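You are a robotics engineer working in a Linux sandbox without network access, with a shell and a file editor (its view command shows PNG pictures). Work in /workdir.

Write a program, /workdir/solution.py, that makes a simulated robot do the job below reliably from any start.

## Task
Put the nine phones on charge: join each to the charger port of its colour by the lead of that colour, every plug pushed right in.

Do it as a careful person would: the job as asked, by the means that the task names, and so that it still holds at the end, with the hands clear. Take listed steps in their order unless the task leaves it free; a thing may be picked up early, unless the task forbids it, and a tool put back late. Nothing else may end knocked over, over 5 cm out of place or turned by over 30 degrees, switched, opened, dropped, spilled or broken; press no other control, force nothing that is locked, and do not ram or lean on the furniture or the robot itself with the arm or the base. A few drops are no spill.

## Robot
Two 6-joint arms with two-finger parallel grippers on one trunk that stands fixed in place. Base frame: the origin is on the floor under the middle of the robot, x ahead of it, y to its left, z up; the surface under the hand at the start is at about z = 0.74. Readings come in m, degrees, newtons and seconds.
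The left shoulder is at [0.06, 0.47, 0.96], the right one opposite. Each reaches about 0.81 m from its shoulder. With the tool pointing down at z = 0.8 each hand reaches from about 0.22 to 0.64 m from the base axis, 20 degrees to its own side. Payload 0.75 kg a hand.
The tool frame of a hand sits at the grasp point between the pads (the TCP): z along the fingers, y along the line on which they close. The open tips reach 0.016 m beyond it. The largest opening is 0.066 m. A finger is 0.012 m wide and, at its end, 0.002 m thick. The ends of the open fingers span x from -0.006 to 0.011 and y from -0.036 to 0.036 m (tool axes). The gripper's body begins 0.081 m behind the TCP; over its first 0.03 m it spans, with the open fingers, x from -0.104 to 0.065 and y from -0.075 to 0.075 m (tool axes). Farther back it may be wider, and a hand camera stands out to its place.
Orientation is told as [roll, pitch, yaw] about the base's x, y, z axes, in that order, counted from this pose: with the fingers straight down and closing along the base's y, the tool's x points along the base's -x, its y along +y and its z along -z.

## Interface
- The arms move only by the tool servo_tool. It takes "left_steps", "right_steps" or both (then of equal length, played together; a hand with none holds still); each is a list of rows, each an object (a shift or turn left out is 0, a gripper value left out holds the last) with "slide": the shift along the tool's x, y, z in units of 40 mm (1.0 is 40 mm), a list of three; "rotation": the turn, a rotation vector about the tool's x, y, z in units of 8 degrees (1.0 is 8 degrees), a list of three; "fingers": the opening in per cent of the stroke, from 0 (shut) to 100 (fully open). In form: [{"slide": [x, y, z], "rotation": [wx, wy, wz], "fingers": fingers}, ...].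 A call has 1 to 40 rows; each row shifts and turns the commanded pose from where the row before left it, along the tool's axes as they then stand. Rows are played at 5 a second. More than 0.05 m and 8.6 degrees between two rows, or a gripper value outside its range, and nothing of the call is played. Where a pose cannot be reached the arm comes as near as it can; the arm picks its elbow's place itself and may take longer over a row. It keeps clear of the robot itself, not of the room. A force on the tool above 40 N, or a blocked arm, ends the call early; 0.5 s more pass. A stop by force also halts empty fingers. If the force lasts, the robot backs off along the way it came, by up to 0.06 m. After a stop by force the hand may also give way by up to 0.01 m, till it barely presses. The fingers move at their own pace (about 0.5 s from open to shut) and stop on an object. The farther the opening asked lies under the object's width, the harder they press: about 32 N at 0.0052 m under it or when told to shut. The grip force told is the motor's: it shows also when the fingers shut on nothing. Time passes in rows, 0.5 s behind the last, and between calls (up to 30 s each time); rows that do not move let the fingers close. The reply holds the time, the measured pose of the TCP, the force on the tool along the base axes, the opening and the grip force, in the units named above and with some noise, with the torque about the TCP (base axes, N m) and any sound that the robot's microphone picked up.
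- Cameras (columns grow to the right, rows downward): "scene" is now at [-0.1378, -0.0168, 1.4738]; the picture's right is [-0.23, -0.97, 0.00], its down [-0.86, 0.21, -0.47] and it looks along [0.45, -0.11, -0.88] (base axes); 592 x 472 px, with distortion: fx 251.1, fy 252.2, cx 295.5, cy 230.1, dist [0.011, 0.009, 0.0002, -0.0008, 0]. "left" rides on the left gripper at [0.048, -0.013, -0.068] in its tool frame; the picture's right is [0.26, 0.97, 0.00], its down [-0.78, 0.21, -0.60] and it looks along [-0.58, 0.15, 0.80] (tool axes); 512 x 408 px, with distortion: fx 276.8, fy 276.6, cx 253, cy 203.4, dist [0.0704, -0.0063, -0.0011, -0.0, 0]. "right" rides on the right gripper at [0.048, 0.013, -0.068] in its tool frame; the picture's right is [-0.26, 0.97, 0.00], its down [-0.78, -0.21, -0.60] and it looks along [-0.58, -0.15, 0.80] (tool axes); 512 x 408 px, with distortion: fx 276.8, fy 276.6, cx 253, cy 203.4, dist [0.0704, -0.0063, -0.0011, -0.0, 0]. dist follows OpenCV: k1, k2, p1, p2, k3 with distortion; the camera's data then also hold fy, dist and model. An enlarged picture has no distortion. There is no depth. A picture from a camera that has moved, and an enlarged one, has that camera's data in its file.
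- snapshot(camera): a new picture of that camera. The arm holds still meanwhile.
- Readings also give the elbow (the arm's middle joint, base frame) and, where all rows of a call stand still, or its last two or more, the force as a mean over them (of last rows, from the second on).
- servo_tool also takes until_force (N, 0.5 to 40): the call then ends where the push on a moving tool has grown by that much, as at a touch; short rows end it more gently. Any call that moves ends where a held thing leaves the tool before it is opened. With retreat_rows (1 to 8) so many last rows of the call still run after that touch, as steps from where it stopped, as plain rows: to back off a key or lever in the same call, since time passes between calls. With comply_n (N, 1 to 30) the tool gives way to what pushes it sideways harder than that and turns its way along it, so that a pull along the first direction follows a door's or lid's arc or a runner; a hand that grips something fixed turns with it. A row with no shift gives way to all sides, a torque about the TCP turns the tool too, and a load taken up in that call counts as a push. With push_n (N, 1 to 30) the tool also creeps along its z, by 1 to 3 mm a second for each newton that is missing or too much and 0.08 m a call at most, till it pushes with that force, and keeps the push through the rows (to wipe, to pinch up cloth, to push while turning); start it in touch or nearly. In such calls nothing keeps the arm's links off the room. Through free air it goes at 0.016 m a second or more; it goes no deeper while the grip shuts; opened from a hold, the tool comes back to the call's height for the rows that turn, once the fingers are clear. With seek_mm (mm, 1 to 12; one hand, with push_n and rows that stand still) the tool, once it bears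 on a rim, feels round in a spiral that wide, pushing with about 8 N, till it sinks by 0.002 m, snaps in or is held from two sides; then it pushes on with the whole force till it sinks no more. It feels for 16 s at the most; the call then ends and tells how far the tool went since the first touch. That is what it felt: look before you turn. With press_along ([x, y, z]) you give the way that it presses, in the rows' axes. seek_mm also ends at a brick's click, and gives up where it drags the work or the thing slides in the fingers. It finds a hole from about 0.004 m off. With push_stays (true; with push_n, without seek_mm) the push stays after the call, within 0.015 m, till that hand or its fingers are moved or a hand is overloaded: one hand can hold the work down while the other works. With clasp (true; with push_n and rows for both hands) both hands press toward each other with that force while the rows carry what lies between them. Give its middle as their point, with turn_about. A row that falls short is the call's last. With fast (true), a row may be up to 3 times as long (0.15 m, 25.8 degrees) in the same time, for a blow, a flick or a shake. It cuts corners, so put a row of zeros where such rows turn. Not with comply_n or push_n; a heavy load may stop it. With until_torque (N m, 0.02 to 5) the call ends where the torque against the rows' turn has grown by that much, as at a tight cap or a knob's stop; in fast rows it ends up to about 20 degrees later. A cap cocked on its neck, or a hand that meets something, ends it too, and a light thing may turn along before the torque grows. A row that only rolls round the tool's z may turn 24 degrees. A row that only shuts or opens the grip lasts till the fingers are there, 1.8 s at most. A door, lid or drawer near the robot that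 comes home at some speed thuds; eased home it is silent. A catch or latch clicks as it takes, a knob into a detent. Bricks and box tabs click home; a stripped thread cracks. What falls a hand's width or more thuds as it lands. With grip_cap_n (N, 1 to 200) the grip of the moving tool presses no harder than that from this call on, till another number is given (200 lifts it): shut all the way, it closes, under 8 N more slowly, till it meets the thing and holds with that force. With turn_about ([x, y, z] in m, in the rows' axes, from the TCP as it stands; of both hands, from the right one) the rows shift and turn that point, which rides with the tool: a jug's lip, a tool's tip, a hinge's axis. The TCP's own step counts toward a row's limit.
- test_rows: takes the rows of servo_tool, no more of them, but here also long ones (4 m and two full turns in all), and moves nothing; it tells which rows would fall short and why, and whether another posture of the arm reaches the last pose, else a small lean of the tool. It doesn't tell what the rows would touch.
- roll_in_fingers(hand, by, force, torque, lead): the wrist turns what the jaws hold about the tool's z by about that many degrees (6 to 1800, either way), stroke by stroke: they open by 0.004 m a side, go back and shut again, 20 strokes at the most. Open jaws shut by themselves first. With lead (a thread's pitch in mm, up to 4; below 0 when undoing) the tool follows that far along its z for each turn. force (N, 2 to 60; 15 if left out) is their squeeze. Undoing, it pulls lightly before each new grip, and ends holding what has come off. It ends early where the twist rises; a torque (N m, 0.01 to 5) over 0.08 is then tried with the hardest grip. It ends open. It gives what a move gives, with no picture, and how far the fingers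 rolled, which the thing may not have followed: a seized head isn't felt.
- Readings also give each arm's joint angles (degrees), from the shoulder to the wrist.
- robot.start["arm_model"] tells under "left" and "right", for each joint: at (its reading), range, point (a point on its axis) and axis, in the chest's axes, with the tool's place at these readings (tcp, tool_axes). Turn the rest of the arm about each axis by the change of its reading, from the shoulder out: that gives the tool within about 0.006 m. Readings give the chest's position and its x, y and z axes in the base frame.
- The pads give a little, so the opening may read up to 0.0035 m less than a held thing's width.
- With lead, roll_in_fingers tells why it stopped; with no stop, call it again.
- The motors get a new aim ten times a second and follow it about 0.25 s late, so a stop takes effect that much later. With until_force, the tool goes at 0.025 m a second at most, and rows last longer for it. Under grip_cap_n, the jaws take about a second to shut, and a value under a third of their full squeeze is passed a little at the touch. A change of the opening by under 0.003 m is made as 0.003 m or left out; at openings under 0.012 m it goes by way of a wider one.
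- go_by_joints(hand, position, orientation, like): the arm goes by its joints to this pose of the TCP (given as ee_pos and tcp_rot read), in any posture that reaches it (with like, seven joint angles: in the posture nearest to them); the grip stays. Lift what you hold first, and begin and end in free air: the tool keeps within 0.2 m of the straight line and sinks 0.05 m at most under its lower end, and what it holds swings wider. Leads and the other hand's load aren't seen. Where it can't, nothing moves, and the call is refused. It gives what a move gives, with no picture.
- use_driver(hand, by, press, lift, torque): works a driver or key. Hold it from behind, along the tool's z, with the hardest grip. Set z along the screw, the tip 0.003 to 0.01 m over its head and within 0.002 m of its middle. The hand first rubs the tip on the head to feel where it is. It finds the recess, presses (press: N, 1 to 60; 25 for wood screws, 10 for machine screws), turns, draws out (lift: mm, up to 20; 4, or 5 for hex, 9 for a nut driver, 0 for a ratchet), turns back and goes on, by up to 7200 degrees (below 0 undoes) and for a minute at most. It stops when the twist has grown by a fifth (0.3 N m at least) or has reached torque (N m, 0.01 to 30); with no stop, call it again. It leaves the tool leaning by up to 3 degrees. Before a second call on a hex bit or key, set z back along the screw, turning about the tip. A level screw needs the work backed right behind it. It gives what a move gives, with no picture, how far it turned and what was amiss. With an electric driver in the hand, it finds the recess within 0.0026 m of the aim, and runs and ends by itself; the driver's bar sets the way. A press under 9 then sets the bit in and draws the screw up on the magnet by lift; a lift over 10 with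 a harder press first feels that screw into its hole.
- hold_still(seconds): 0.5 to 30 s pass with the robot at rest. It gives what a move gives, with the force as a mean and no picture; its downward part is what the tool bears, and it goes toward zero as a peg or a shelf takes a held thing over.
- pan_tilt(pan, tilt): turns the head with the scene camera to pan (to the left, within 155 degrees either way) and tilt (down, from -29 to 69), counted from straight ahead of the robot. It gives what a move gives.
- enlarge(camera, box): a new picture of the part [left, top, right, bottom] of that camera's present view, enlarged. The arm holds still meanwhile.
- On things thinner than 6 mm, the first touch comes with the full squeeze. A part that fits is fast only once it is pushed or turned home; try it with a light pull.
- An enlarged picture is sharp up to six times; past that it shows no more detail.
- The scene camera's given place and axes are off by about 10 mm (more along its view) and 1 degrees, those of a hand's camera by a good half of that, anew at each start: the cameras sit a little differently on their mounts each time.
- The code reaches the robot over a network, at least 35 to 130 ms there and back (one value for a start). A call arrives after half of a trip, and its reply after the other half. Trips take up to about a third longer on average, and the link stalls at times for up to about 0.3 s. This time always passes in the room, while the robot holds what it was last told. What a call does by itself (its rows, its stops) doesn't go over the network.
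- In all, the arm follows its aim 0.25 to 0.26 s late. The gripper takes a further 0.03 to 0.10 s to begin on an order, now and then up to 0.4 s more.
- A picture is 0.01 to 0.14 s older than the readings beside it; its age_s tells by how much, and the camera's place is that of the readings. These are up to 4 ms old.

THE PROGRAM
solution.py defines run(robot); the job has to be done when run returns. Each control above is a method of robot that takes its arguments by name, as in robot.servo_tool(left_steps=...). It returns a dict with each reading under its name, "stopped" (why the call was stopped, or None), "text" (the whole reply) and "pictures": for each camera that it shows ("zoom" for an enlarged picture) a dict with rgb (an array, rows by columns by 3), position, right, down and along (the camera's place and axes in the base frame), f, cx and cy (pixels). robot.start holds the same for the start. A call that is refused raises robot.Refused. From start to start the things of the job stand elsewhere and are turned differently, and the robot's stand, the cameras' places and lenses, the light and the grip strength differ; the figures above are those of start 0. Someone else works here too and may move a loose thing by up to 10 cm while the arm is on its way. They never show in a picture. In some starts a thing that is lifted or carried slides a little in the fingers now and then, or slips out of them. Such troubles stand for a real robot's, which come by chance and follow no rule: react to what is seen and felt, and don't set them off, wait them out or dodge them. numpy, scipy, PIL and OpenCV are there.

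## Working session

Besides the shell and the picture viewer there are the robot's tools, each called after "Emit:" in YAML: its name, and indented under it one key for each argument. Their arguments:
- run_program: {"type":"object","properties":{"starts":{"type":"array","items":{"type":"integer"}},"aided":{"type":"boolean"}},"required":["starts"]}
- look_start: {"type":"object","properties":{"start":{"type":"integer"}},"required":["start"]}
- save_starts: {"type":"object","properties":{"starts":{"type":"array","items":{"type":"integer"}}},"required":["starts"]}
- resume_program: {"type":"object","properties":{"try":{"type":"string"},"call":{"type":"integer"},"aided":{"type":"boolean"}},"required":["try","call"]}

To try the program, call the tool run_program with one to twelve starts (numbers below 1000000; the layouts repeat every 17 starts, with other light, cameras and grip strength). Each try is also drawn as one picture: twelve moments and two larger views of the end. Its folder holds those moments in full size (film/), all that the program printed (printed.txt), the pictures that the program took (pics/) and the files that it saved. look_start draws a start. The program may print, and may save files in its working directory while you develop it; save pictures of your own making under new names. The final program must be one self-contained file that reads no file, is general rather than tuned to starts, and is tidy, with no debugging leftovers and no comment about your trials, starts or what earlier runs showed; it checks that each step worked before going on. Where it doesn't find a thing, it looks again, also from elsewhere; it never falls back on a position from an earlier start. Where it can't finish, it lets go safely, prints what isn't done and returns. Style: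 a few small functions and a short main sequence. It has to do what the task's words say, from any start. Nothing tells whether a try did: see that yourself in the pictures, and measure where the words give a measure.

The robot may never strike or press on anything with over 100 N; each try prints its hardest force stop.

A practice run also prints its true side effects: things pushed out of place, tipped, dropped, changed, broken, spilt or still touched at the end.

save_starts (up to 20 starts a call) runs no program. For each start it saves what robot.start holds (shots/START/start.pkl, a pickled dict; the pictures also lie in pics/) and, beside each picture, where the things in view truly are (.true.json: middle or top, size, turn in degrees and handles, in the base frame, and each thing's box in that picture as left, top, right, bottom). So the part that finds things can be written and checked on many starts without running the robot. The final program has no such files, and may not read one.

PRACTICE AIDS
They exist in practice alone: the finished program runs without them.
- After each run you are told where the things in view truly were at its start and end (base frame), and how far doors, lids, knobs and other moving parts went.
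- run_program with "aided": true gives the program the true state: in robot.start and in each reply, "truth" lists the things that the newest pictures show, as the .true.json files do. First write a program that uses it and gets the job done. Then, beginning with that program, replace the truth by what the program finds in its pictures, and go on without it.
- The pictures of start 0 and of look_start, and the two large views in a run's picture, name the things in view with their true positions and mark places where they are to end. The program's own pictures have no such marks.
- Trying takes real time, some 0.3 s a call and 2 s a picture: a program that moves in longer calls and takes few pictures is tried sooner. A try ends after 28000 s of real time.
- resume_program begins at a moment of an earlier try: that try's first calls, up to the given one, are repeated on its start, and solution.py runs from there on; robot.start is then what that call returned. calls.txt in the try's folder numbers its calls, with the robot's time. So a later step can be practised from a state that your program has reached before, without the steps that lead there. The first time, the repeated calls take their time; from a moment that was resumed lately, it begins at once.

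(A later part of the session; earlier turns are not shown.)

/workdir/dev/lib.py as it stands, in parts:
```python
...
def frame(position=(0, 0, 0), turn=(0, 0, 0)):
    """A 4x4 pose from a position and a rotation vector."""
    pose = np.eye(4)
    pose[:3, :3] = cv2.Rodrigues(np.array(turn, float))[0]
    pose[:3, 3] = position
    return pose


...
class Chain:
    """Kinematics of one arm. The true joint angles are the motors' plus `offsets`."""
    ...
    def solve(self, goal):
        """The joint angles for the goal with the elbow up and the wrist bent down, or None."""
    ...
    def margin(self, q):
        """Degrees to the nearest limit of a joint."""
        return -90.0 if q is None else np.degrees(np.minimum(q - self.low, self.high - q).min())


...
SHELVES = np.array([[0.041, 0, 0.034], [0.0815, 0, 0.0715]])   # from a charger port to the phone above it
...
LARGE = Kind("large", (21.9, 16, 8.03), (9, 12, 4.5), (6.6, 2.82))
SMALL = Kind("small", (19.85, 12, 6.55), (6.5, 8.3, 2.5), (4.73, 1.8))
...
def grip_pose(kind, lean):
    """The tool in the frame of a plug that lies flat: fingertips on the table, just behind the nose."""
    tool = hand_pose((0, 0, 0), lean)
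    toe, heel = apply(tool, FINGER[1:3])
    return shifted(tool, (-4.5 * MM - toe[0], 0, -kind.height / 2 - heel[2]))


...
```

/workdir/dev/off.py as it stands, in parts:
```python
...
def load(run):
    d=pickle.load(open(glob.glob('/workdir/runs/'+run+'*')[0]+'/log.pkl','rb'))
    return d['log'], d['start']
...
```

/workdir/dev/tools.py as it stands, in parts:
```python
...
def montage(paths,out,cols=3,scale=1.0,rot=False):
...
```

View /workdir/start0/pics/000_scene.png

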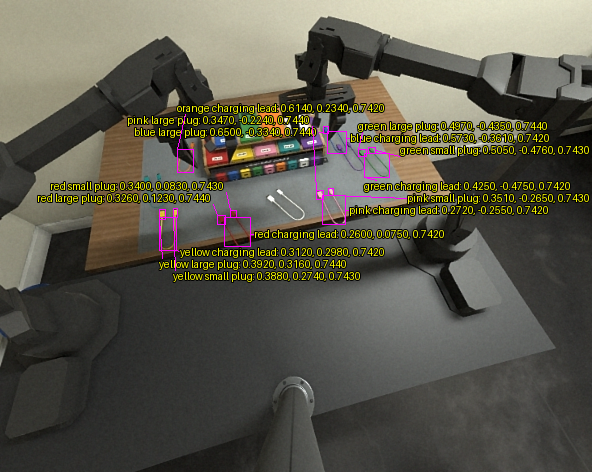

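```bash
cd /workdir; cat dev/tools.py dev/ortho.py; ls tmp | head -50; python -c "
import cv2; print(cv2.imread('tmp/o0.png').shape)"; cat runs/020_start2/log.txt | cut -c1-200 | head -120
```

```text
import json, numpy as np, cv2
def load(path):
    path=path.replace('.png','').replace('.json','')
    d=json.load(open(path+'.json'))
    for k in ('position','right','down','along','dist'):
        if k in d: d[k]=np.array(d[k],float)
    d['rgb']=cv2.imread(path+'.png')[:,:,::-1].copy()
    return d
def ray(p,uv):
    uv=np.array(uv,float).reshape(-1,2)
    if 'dist' in p:
        K=np.array([[p['f'],0,p['cx']],[0,p['fy'],p['cy']],[0,0,1]])
        n=cv2.undistortPoints(uv[:,None],K,p['dist'])[:,0]
    else: n=(uv-[p['cx'],p['cy']])/p['f']
    return n[:,:1]*p['right']+n[:,1:]*p['down']+p['along']
def onz(p,uv,z):
    r=ray(p,uv); return p['position']+r*((z-p['position'][2])/r[:,2:])
def onx(p,uv,x):
    r=ray(p,uv); return p['position']+r*((x-p['position'][0])/r[:,:1])
def montage(paths,out,cols=3,scale=1.0,rot=False):
    ims=[]
    for q in paths:
        im=cv2.imread(q) if isinstance(q,str) else q
        if rot: im=im[::-1,::-1].copy()
        if scale!=1: im=cv2.resize(im,None,fx=scale,fy=scale,interpolation=cv2.INTER_AREA)
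        if isinstance(q,str): cv2.putText(im,q.split('/')[-1][:-4],(3,12),0,0.4,(0,255,255),1)
        ims.append(im)
    H=max(i.shape[0] for i in ims); W=max(i.shape[1] for i in ims)
    rows=(len(ims)+cols-1)//cols
    M=np.zeros((rows*H,cols*W,3),np.uint8)
    for k,im in enumerate(ims):
        M[k//cols*H:k//cols*H+im.shape[0],k%cols*W:k%cols*W+im.shape[1]]=im
    cv2.imwrite(out,M)
import sys; sys.path.insert(0,'/workdir/dev')
from tools import *
def rundir(s): return f'/workdir/runs/005_start{s}' if s<9 else f'/workdir/runs/006_start{s}'
def ortho(pics,z=0.744,res=0.001,x=(0.8,0.2),y=(0.65,-0.65)):
    xs=np.arange(x[0],x[1],-res); ys=np.arange(y[0],y[1],-res)
    X,Y=np.meshgrid(xs,ys,indexing='ij'); P=np.stack([X,Y,np.full_like(X,z)],-1)
    out=np.zeros(X.shape+(3,),np.uint8); best=np.full(X.shape,0.0)
    for p in pics:
        c=(P-p['position'])@np.array([p['right'],p['down'],p['along']]).T
        u=(c[...,0]/c[...,2]*p['f']+p['cx']).astype('f4'); v=(c[...,1]/c[...,2]*p['f']+p['cy']).astype('f4')
        h,w=p['rgb'].shape[:2]; m=np.minimum(np.minimum(u,w-1-u),np.minimum(v,h-1-v))
        im=cv2.remap(p['rgb'],u,v,cv2.INTER_LINEAR); k=m>best; out[k]=im[k]; best[k]=m[k]
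    return out
if __name__=='__main__':
    ims=[]
    for s in range(17):
        o=ortho([load(f'{rundir(s)}/pics/00{k}_zoom') for k in (4,5,6)])[:,:,::-1].copy()
        cv2.putText(o,str(s),(5,35),0,1.2,(0,0,255),2); cv2.imwrite(f'/workdir/tmp/o{s}.png',o); ims.append(o)
    montage(ims[:8],'/workdir/tmp/a.png',2,0.6); montage(ims[8:],'/workdir/tmp/b.png',2,0.6)
L.png
S.png
a.png
b.png
cal.pkl
o0.png
o1.png
o10.png
o11.png
o12.png
o13.png
o14.png
o15.png
o16.png
o2.png
o3.png
o4.png
o5.png
o6.png
o7.png
o8.png
o9.png
views.pkl
(601, 1300, 3)
19 right fingers 0.99 [ 0.33  0.1   0.58  0.33 -0.02 -0.41]
22 right fingers 0.95 [-0.44 -0.11  0.9   0.01 -0.07 -0.15]
25 right view 0 4 4 0.08665746414078418 [ 0.1   0.44  0.3  -0.82  0.57 -3.17] [424.1  -17.51 760.  ] -0.3201990041572991
27 right view 0 6 10 0.1741063576692264 [ 0.23  0.78  0.35 -1.93  1.31 -1.63] [425.76 -22.87 760.  ] -0.619867732407584
29 right view 25 4 9 0.2904580032944076 [ 0.17  0.57  0.31 -1.23  0.84 -2.6 ] [424.27 -20.28 760.  ] -0.49807376692808647
31 right view -30 4 13 0.42206287654134844 [ 0.06  0.86  0.21 -1.68  1.49 -2.19] [425.13 -24.29 760.  ] -0.13601887616297903
33 right view 0 4 15 0.48018272425428854 [ 0.07  0.71  0.37 -1.53  1.47 -2.37] [424.27 -24.84 760.  ] -0.1725444222041471
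35 right view 0 5 18 0.530226941526636 [ 0.16  0.59  0.47 -1.48  1.36 -2.24] [424.56 -24.07 760.  ] -0.43744486488896894
46 left fingers 0.86 [ 0.93 -1.32 13.08  0.11 -0.04  0.15]
49 left fingers 0.83 [-0.55  0.17  1.33  0.17 -0.09  0.06]
61 left view -30 4 4 0.10439525383152701 [ 0.08  0.46  0.29 -1.27  0.52 -1.78] [428.78 -13.1  760.  ] 0.23391422885140362
63 left view 0 5 9 0.1931389099730392 [ 0.11  0.7   0.55 -3.41 -0.1  -0.06] [431.42 -12.77 760.  ] 0.29871906090834377
65 left view 0 5 14 0.27026859620651156 [ 0.14  0.64  0.63 -3.5   0.11  0.31] [431.01 -11.12 760.  ] 0.36979733612764953
67 left view 0 5 19 0.2501065912461954 [ 0.44  0.98  0.04 -3.57  0.78  1.38] [431.37 -11.36 760.  ] 1.233134654299882
84    spot 0.88 0.9 [ 1.2  -0.19 -1.09 -3.29  2.38 -3.82] [326.05 296.53 744.  ]
88    spot 0.66 0.32 [ 17.93  10.92 -23.85   1.92  -2.51   0.37] [304.4  264.54 744.  ]
89    spot 0.9 0.95 [ 0.9   1.6  -1.88  2.06  2.17 -0.86] [325.4  300.54 744.  ]
93    spot 0.89 0.9 [-0.22  2.07 -2.42 -1.01  3.35  3.81] [326.41 296.75 744.  ]
97    spot 0.66 0.49 [  1.21 -17.45 -10.45   5.86  -0.7   -5.93] [305.85 262.11 744.  ]
98    spot 0.75 0.88 [ 0.28 -0.77 -1.11 -3.11  0.87 -2.57] [325.44 296.04 744.  ]
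102    spot 0.88 0.86 [-0.71  1.1   1.77  2.97 -1.83 -0.3 ] [305.68 260.14 743.25]
103    spot 0.7 0.28 [-4.45  3.35  6.64  2.67  1.27  1.34] [326.68 297.14 743.25]
107    spot 0.88 0.91 [-0.73 -0.94  0.56 -4.36 -1.36 -4.47] [304.5  264.48 743.25]
108    spot 0.72 0.12 [-0.27  0.77 -0.21  0.55  0.22  3.64] [303.33 308.35 743.25]
112    spot 0.85 0.89 [-0.52  0.56 -0.27  1.46 -0.65 -2.55] [305.78 261.59 743.25]
113    spot 0.78 0.31 [-3.8  -1.64  5.47 -2.8   2.25 -0.23] [325.33 295.7  743.25]
117    spot 0.84 0.87 [ 0.61  1.38  1.12  3.11  0.47 -2.26] [303.72 259.7  743.25]
118    spot 0.73 0.35 [-2.43  4.98 11.56  0.14  3.06 -8.  ] [326.07 299.63 743.25]
121 Traceback (most recent call last):
  File "solution.py", line 890, in run
    try: main(Spy(robot))
         ~~~~^^^^^^^^^^^^
  File "solution.py", line 934, in run
    L.pick(colour, LARGE, g[LARGE], 30)
    ~~~~~~^^^^^^^^^^^^^^^^^^^^^^^^^^^^^
  File "solution.py", line 750, in pick
    self.move(shifted(guess @ frame(-0.03 * X) @ grip, 0.06 * Z))
    ~~~~~~~~~^^^^^^^^^^^^^^^^^^^^^^^^^^^^^^^^^^^^^^^^^^^^^^^^^^^^
  File "solution.py", line 226, in move
    q, apart = self.reach(goal), difference(self.chain.forward(path[-1])[0], goal)
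               ~~~~~~~~~~^^^^^^
  File "solution.py", line 205, in reach
    raise Trouble("a pose is out of the %s arm's reach" % self.side)
<run_path>.Trouble: a pose is out of the left arm's reach

121 real 210 cpu 11
```

```bash
cd /workdir/dev; python -c "
from tools import *
ims=[cv2.imread(f'/workdir/tmp/o{s}.png')[:,60:1240] for s in range(17)]
montage(ims[:8],'/workdir/tmp/a.png',2,0.7); montage(ims[8:],'/workdir/tmp/b.png',2,0.7)"
```

```text
(no output)
```

View /workdir/tmp/a.png

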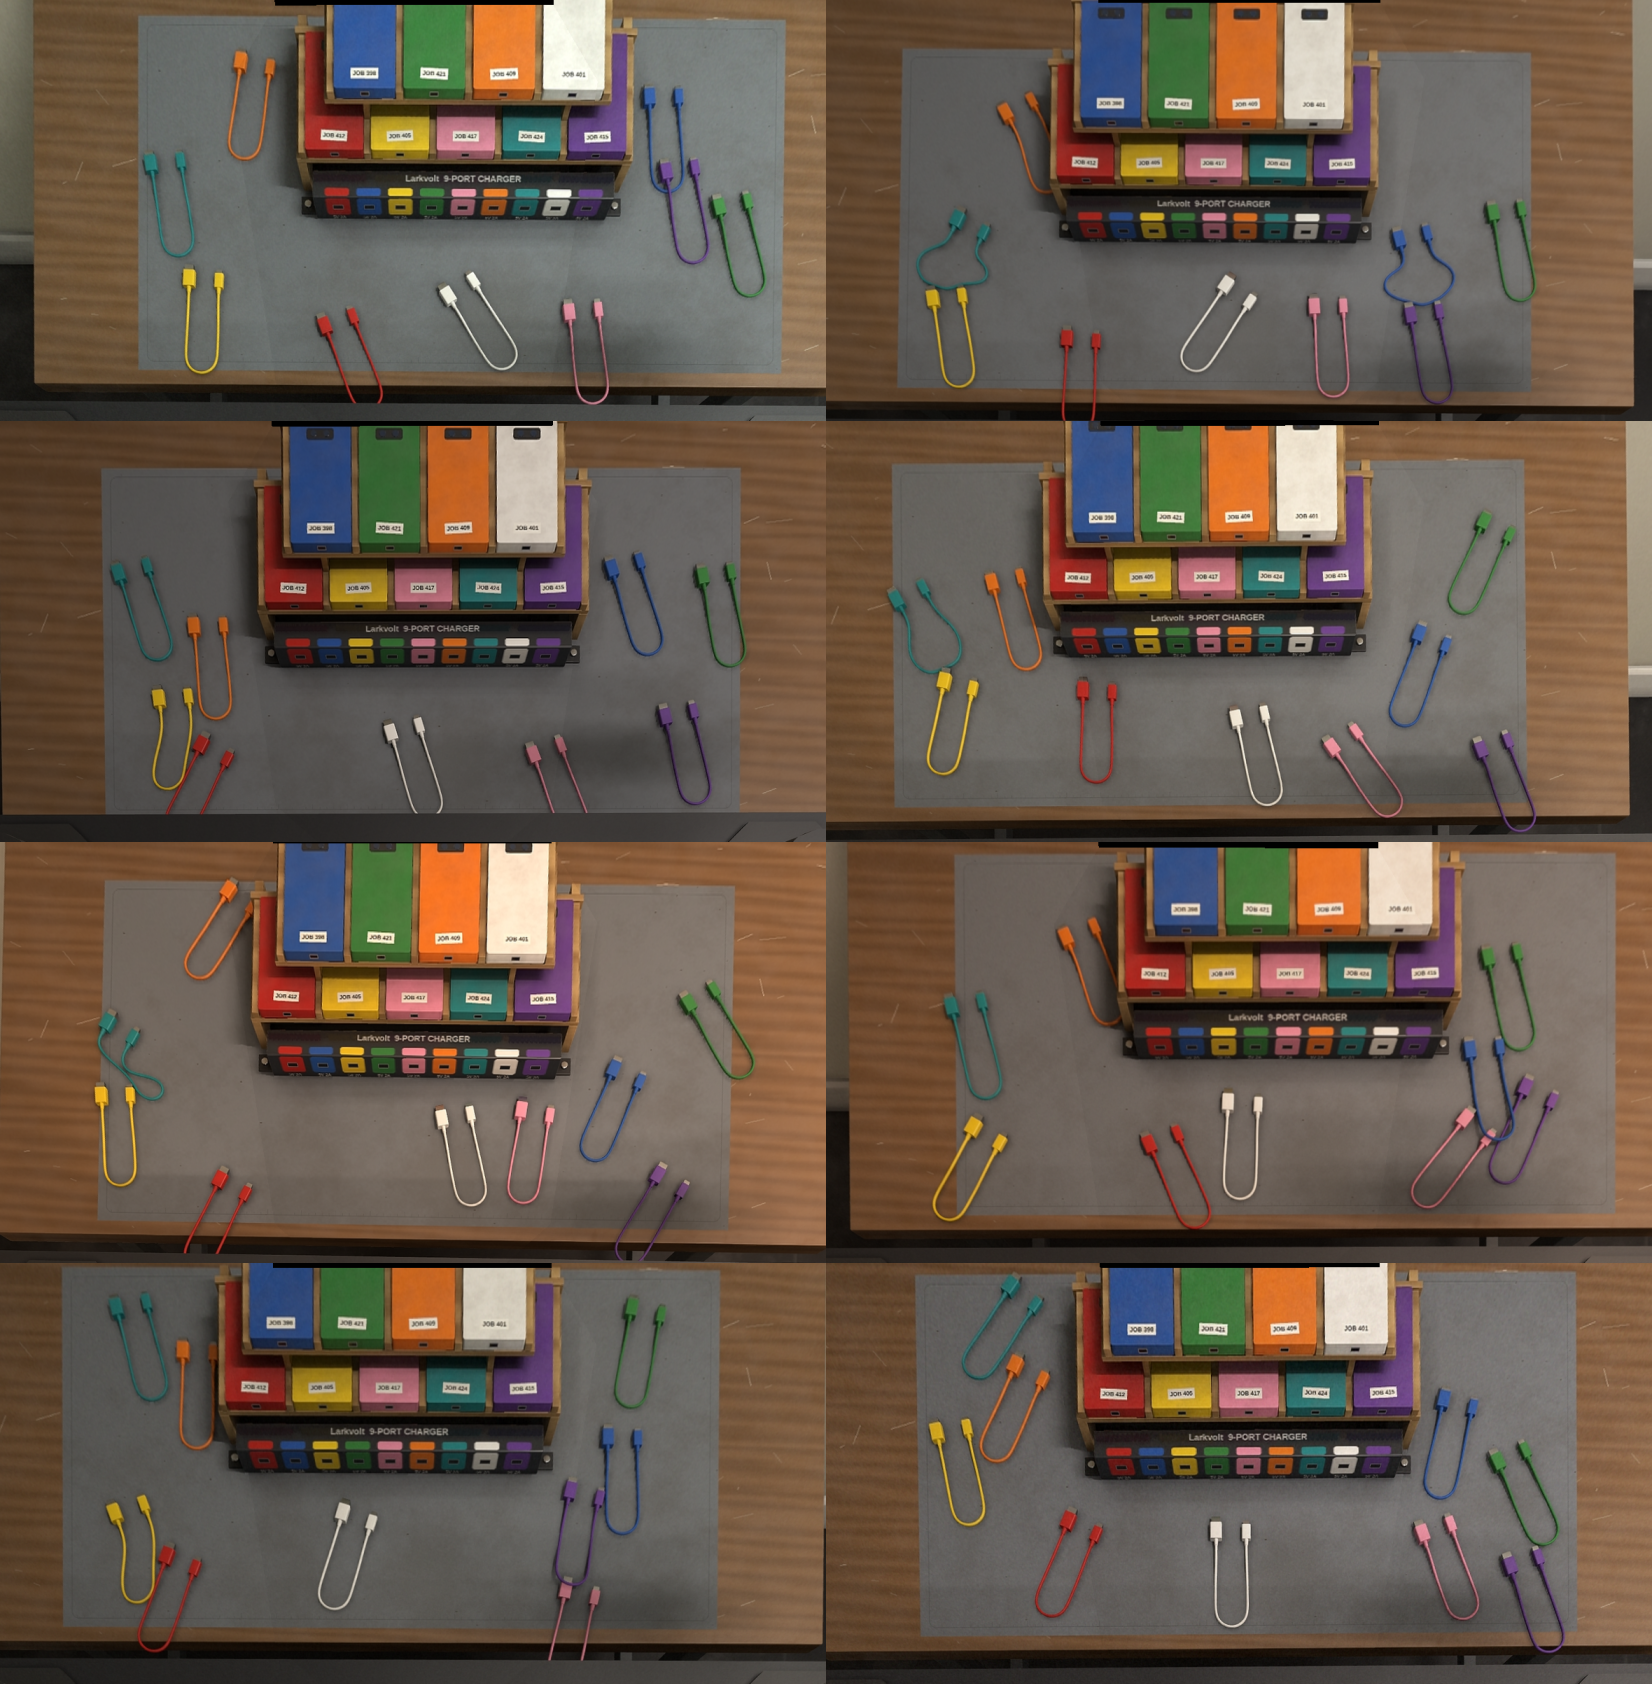

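View /workdir/tmp/b.png

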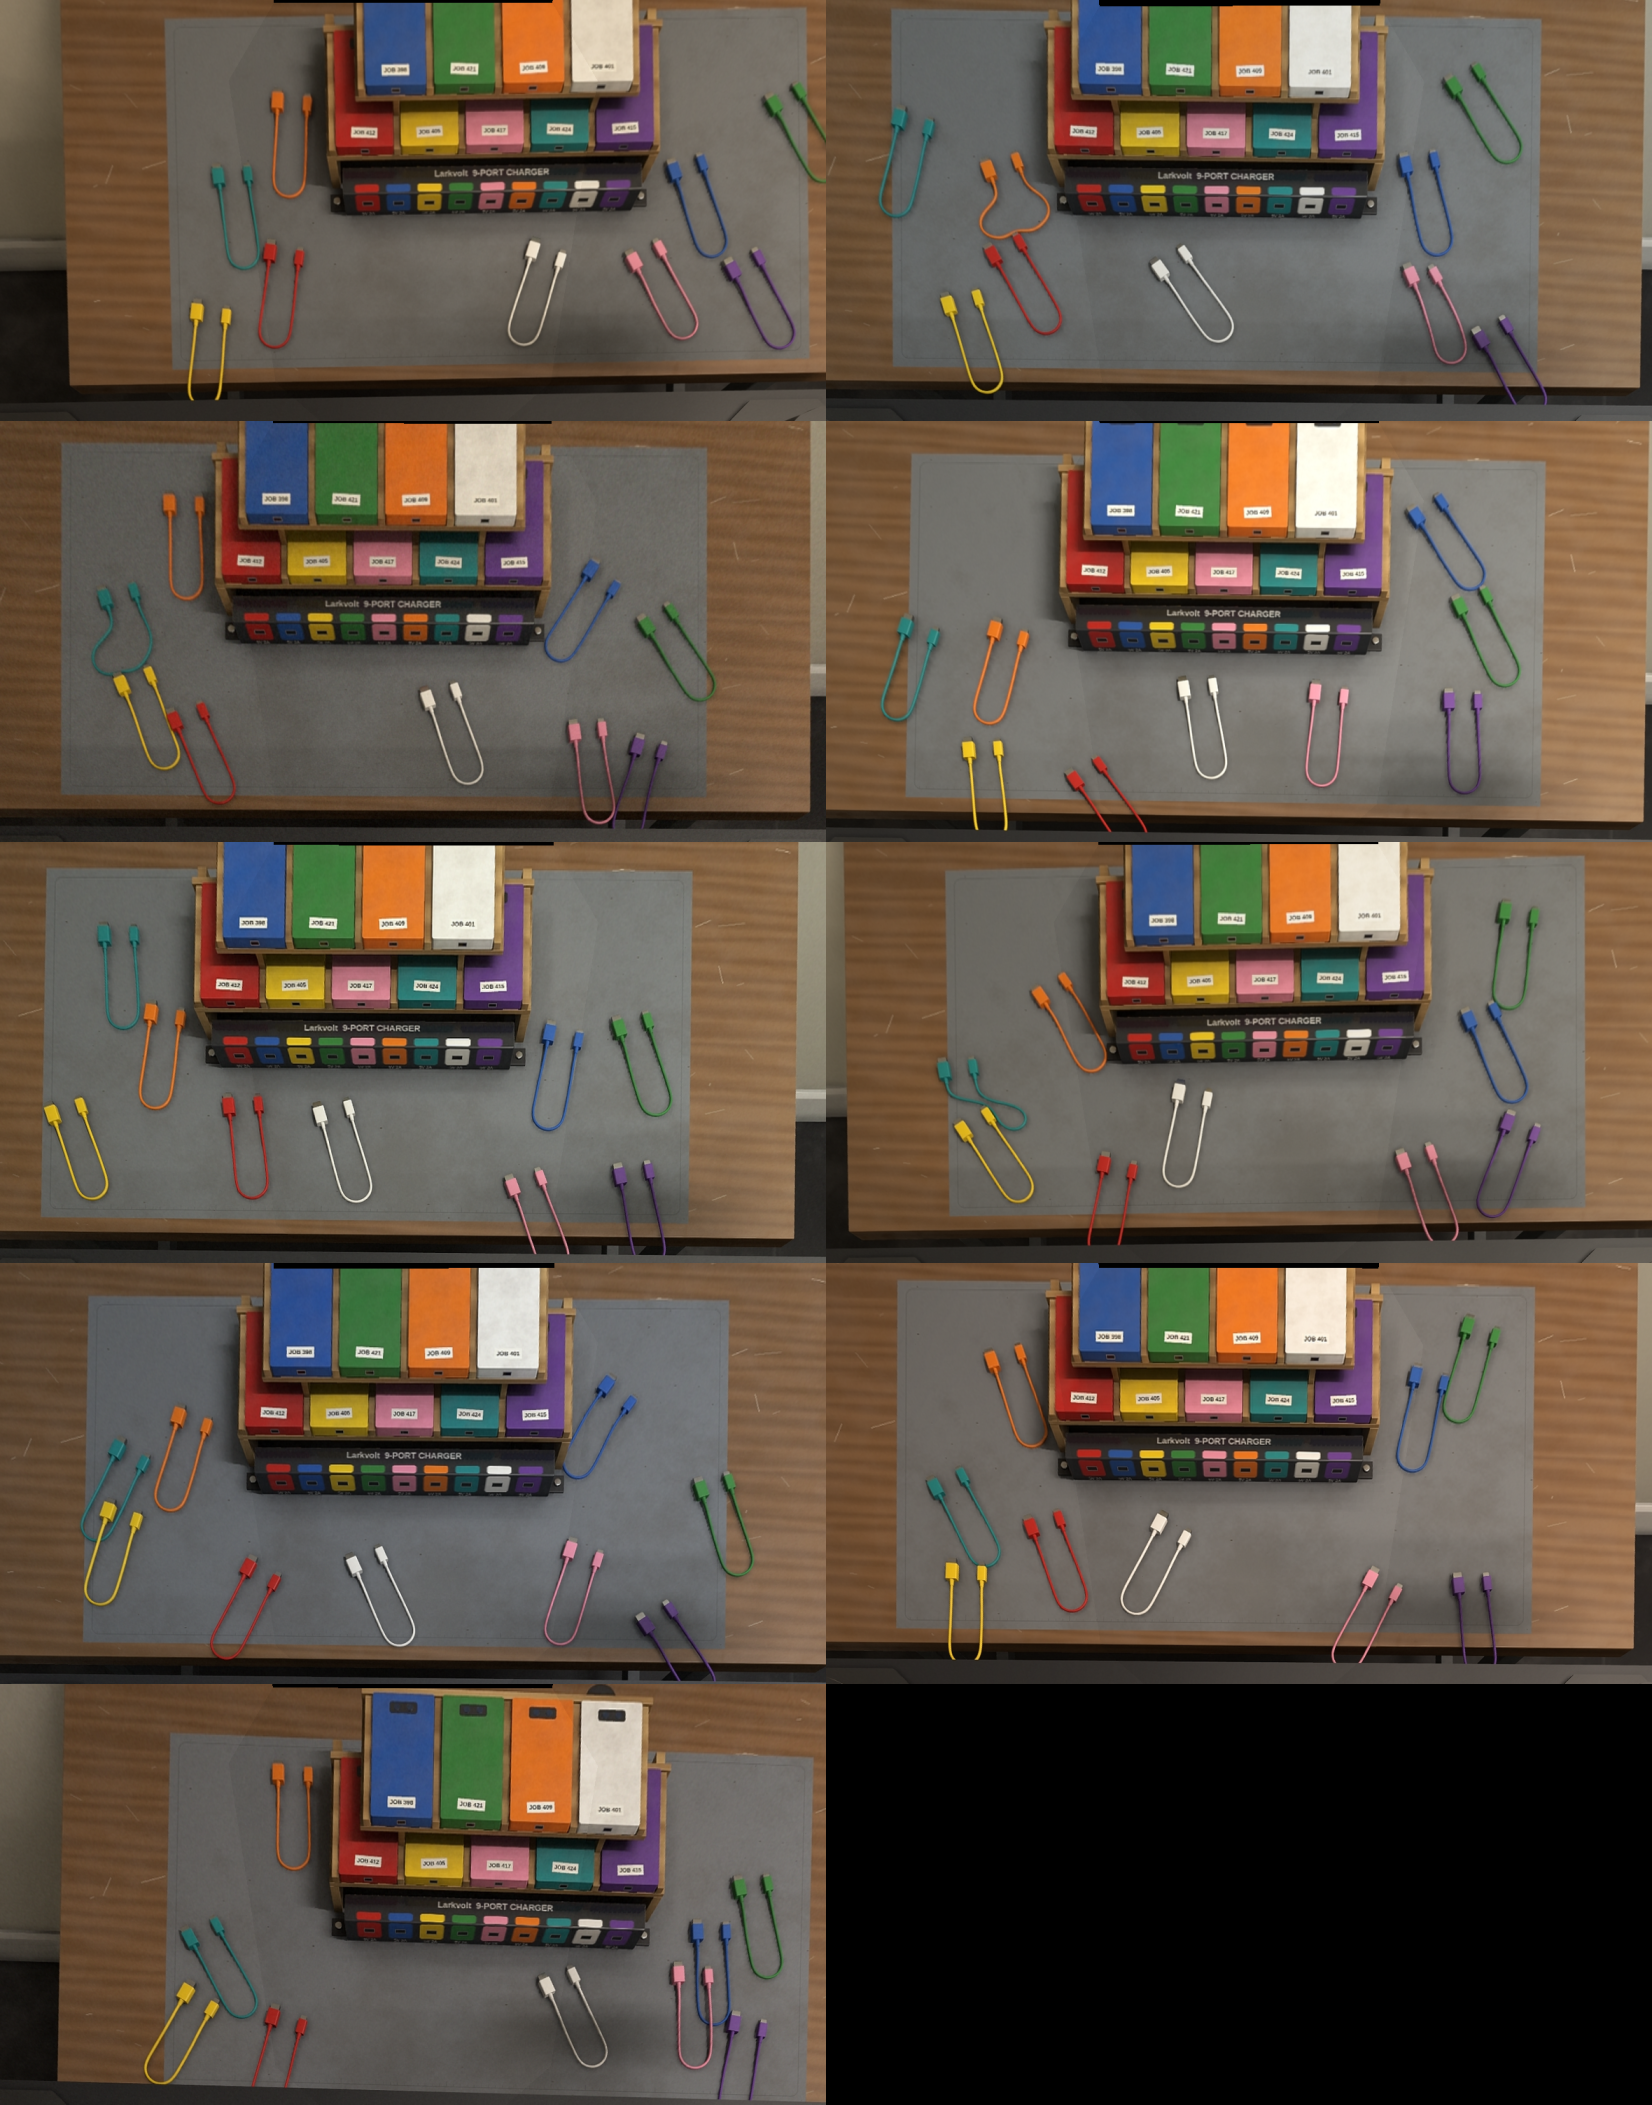

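```bash
cd /workdir; df -h . | tail -1; du -sh runs/020_start1; tail -3 runs/020_start1/calls.txt; tail -1 runs/020_start1/log.txt; grep -n "press\|relaxed\|held\|port" runs/020_start1/log.txt | cut -c1-170 | tail -48
cd dev; cat > a11.py <<'EOF'
from off import *
import time
log,start=load('020_start1')
for side in ('left',):
    c=Chain(start,side); print(np.degrees(c.low),np.degrees(c.high), c.points)
    t=time.time(); n=0
    for face in (.42,.46,.5):
      for name,off,kind in (('chg',(0,0,0),LARGE),('low',SHELVES[0],SMALL),('up',SHELVES[1],SMALL)):
        line=''
        for y in np.arange(.25,-.16,-.04):
            ok=[]
            for lean in range(10,50,5):
                P=frame(np.array([face,y,.76])+off)
                m=min(c.margin(c.solve(P@frame(d*X)@grip_pose(kind,lean))) for d in (-.035,.005)); n+=2
                if m>4: ok.append(lean)
            line+=' %5.2f:%s'%(y,'%d-%d'%(ok[0],ok[-1]) if ok else '  -  ')
        print(face,name,line)
    print((time.time()-t)/n)
EOF
python a11.py
```

```text
/dev/vda        252G  2.2G   79G   3% /
46M	runs/020_start1
205 194.8 s enlarge
206 194.9 s enlarge
207 195.0 s enlarge
207 real 352 cpu 14
40:141    held 0.96 [-0.01  0.01  0.01 -0.01  0.01  0.02] 0.0148
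41:141    port 0.91 [-0.   -0.13 -0.06 -0.   -0.    0.  ] nose [-2.92 -0.55  0.19]
42:143    press 2 [ 2.5   0.52 -0.74] [-6.4, 3.7, 2.8] 
43:144    held 0.91 [-0.2   0.04 -0.51  0.02  2.16  0.13] 0.0148
44:144    port 0.0 [0. 0. 0. 0. 0. 0.] nose [ 2.45  0.67 -1.25]
45:145    press 5 [ 5.55  0.22 -1.55] [-5.8, -0.7, -0.2] 
46:146    held 0.91 [-0.03 -0.    0.03  0.05  0.01  0.01] 0.0148
47:146    port 0.0 [0. 0. 0. 0. 0. 0.] nose [ 5.72  0.12 -0.96]
48:147    press 8 [ 6.08 -0.15 -1.8 ] [-13.0, 3.1, 2.6] 
49:148    held 0.9 [ 0.03  0.01  0.   -0.01 -0.01  0.02] 0.0148
50:148    port 0.0 [0. 0. 0. 0. 0. 0.] nose [ 6.6  -0.27 -1.31]
51:149    press 11 [ 6.38 -0.14 -1.87] [-17.1, 5.4, 1.6] 
52:150    held 0.9 [-0.05 -0.01 -0.    0.    0.04  0.  ] 0.0148
53:150    port 0.0 [0. 0. 0. 0. 0. 0.] nose [ 6.55 -0.01 -1.13]
54:151    press 14 [ 6.77 -0.37 -1.61] [-17.2, 3.6, 3.6] 
55:152    held 0.9 [ 0.01  0.01 -0.01 -0.   -0.01  0.  ] 0.0148
56:152    port 0.0 [0. 0. 0. 0. 0. 0.] nose [ 6.84 -0.09 -1.08]
57:153    press 17 [ 7.99 -0.21 -1.68] [-15.1, 2.9, -1.6] 
58:154    held 0.91 [ 0.01 -0.02  0.01  0.01 -0.01 -0.02] 0.0148
59:154    port 0.0 [0. 0. 0. 0. 0. 0.] nose [ 9.05  0.08 -1.19]
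61:155    press 20 [11.05 -0.02 -1.74] [-19.7, 3.5, -1.7] snap
62:156    held 0.9 [ 0.01  0.06 -0.07  0.11  0.16  0.16] 0.0148
63:156    port 0.0 [0. 0. 0. 0. 0. 0.] nose [11.02  0.14 -1.54]
64:157    relaxed [10.88  0.25 -1.61] [0.1, -2.2, 0.8] snap
65:158    held 0.9 [-0.03 -0.    0.01  0.01  0.04  0.  ] 0.0148
70:177    held 0.69 [ 1.04 -0.26  0.05 -0.04 -0.23 -0.31] 0.0107
71:180    held 0.57 [ 0.02 -0.04  0.03 -0.05 -1.26 -0.16] 0.0107
72:180    port 1.0 [-0.43 -0.67 -0.11 -0.09 -0.    0.01] nose [-22.15  -6.17  -0.28]
73:183    held 0.7 [ 0.15 -0.   -0.14 -0.06  1.16  0.01] 0.0107
74:186    held 0.7 [ 0.08 -0.02 -0.04 -0.1  -0.04 -0.09] 0.0107
75:186    port 1.0 [ 0.08 -0.01  0.15 -0.    0.    0.  ] nose [-3.05 -0.06  0.4 ]
76:188    press 2 [ 2.21 -0.29 -1.17] [-8.8, 5.2, 0.8] 
77:189    held 0.6 [-0.54 -0.16  1.16  0.05 -2.55 -0.38] 0.0107
78:189    port 0.0 [ 0. -0.  0.  0.  0.  0.] nose [ 1.8  -0.9   0.63]
79:190    press 5 [ 3.57 -1.55  0.28] [-13.7, 5.4, 1.1] 
80:191    held 0.62 [ 0.14 -0.08 -0.26 -0.16  0.32 -0.28] 0.0107
81:191    port 0.0 [ 0. -0.  0.  0.  0.  0.] nose [ 3.89 -1.32  0.16]
82:192    press 8 [ 4.81 -1.39 -0.25] [-14.9, 3.8, 3.3] 
83:193    held 0.66 [-0.02 -0.   -0.1  -0.02  0.44  0.01] 0.0107
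84:193    port 0.0 [ 0. -0.  0.  0.  0.  0.] nose [ 5.03 -1.16  0.04]
85:194    press 11 [ 6.29 -1.06 -0.66] [-18.4, 4.3, 3.9] 
86:195    held 0.63 [ 0.02  0.12 -0.57 -0.04  1.9   0.4 ] 0.0107
87:195    port 0.0 [ 0. -0.  0.  0.  0.  0.] nose [ 6.48 -0.61 -1.16]
89:196    press 14 [ 9.88 -1.   -0.27] [-13.7, 0.3, 2.2] snap
90:197    held 0.7 [ 0.02  0.08 -0.06  0.09  0.15  0.17] 0.0107
91:197    port 0.0 [ 0. -0.  0.  0.  0.  0.] nose [ 9.83 -0.84  0.03]
92:198    relaxed [ 9.33 -0.92 -0.4 ] [1.1, -1.9, -1.8] snap
93:199    held 0.74 [ 0.01  0.02  0.01  0.02 -0.05  0.13] 0.0107
[-175. -104.   22. -135.    9. -175.] [175.  70. 178. 135. 126. 175.] [[0.06 0.47 0.91]
 [0.06 0.47 0.96]
 [0.12 0.36 1.24]
 [0.22 0.19 1.26]
 [0.27 0.1  1.26]
 [0.27 0.1  1.16]]
0.42 chg   0.25:10-45  0.21:10-45  0.17:10-45  0.13:10-45  0.09:10-45  0.05:10-45  0.01:10-45 -0.03:10-45 -0.07:  -   -0.11:  -   -0.15:  -  
0.42 low   0.25:10-45  0.21:10-45  0.17:10-45  0.13:10-45  0.09:10-45  0.05:10-45  0.01:10-45 -0.03:20-45 -0.07:  -   -0.11:  -   -0.15:  -  
0.42 up   0.25:10-45  0.21:10-45  0.17:10-45  0.13:10-45  0.09:10-45  0.05:10-45  0.01:20-45 -0.03:35-45 -0.07:  -   -0.11:  -   -0.15:  -  
0.46 chg   0.25:10-45  0.21:10-45  0.17:10-45  0.13:10-45  0.09:10-45  0.05:10-45  0.01:10-45 -0.03:25-45 -0.07:  -   -0.11:  -   -0.15:  -  
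0.46 low   0.25:10-45  0.21:10-45  0.17:10-45  0.13:10-45  0.09:10-45  0.05:10-45  0.01:15-45 -0.03:35-45 -0.07:  -   -0.11:  -   -0.15:  -  
0.46 up   0.25:10-45  0.21:10-45  0.17:10-45  0.13:10-45  0.09:10-45  0.05:15-45  0.01:30-45 -0.03:  -   -0.07:  -   -0.11:  -   -0.15:  -  
0.5 chg   0.25:10-45  0.21:10-45  0.17:10-45  0.13:10-45  0.09:10-45  0.05:10-45  0.01:20-45 -0.03:45-45 -0.07:  -   -0.11:  -   -0.15:  -  
0.5 low   0.25:10-45  0.21:10-45  0.17:10-45  0.13:10-45  0.09:10-45  0.05:15-45  0.01:30-45 -0.03:  -   -0.07:  -   -0.11:  -   -0.15:  -  
0.5 up   0.25:10-45  0.21:10-45  0.17:10-45  0.13:10-45  0.09:20-45  0.05:30-45  0.01:40-45 -0.03:  -   -0.07:  -   -0.11:  -   -0.15:  -  
0.0019715362124972874
```

```bash
cd /workdir
python - <<'EOF'
import json,glob
for s in range(17):
    T=json.load(open(f'shots/{s}/pics/000_scene.true.json'))['things']
    print(s,[round(t['centre'][2],4) for t in T if 'large' in t['name']], [t['name'] for t in T if 'plug' not in t['name'] and 'lead' not in t['name']])
EOF
cat runs/020_start1/printed.txt | head -20; ls runs/020_start1
```

```text
0 [0.744, 0.744, 0.744, 0.744, 0.744] []
1 [0.744, 0.744, 0.744, 0.744, 0.744, 0.744] []
2 [0.744, 0.744, 0.744, 0.744, 0.744, 0.744] []
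3 [0.744, 0.744, 0.744, 0.744, 0.744] []
4 [0.744, 0.744, 0.744, 0.744, 0.744] []
5 [0.744, 0.744, 0.744, 0.744, 0.744] []
6 [0.744, 0.744, 0.744, 0.744, 0.744] []
7 [0.744, 0.744, 0.744, 0.744, 0.744] []
8 [0.744, 0.744, 0.744, 0.744, 0.744, 0.744] []
9 [0.744, 0.744, 0.744, 0.744, 0.744] []
10 [0.744, 0.744, 0.744, 0.744, 0.744] []
11 [0.744, 0.744, 0.744, 0.744, 0.744] []
12 [0.744, 0.744, 0.744, 0.744, 0.744] []
13 [0.744, 0.744, 0.744, 0.744, 0.744] []
14 [0.744, 0.744, 0.744, 0.744, 0.744] []
15 [0.744, 0.744, 0.744, 0.744, 0.744] []
16 [0.744, 0.744, 0.744, 0.744, 0.744] []
calls.txt
film
film.png
log.pkl
log.txt
pics
printed.txt
solution.py
```

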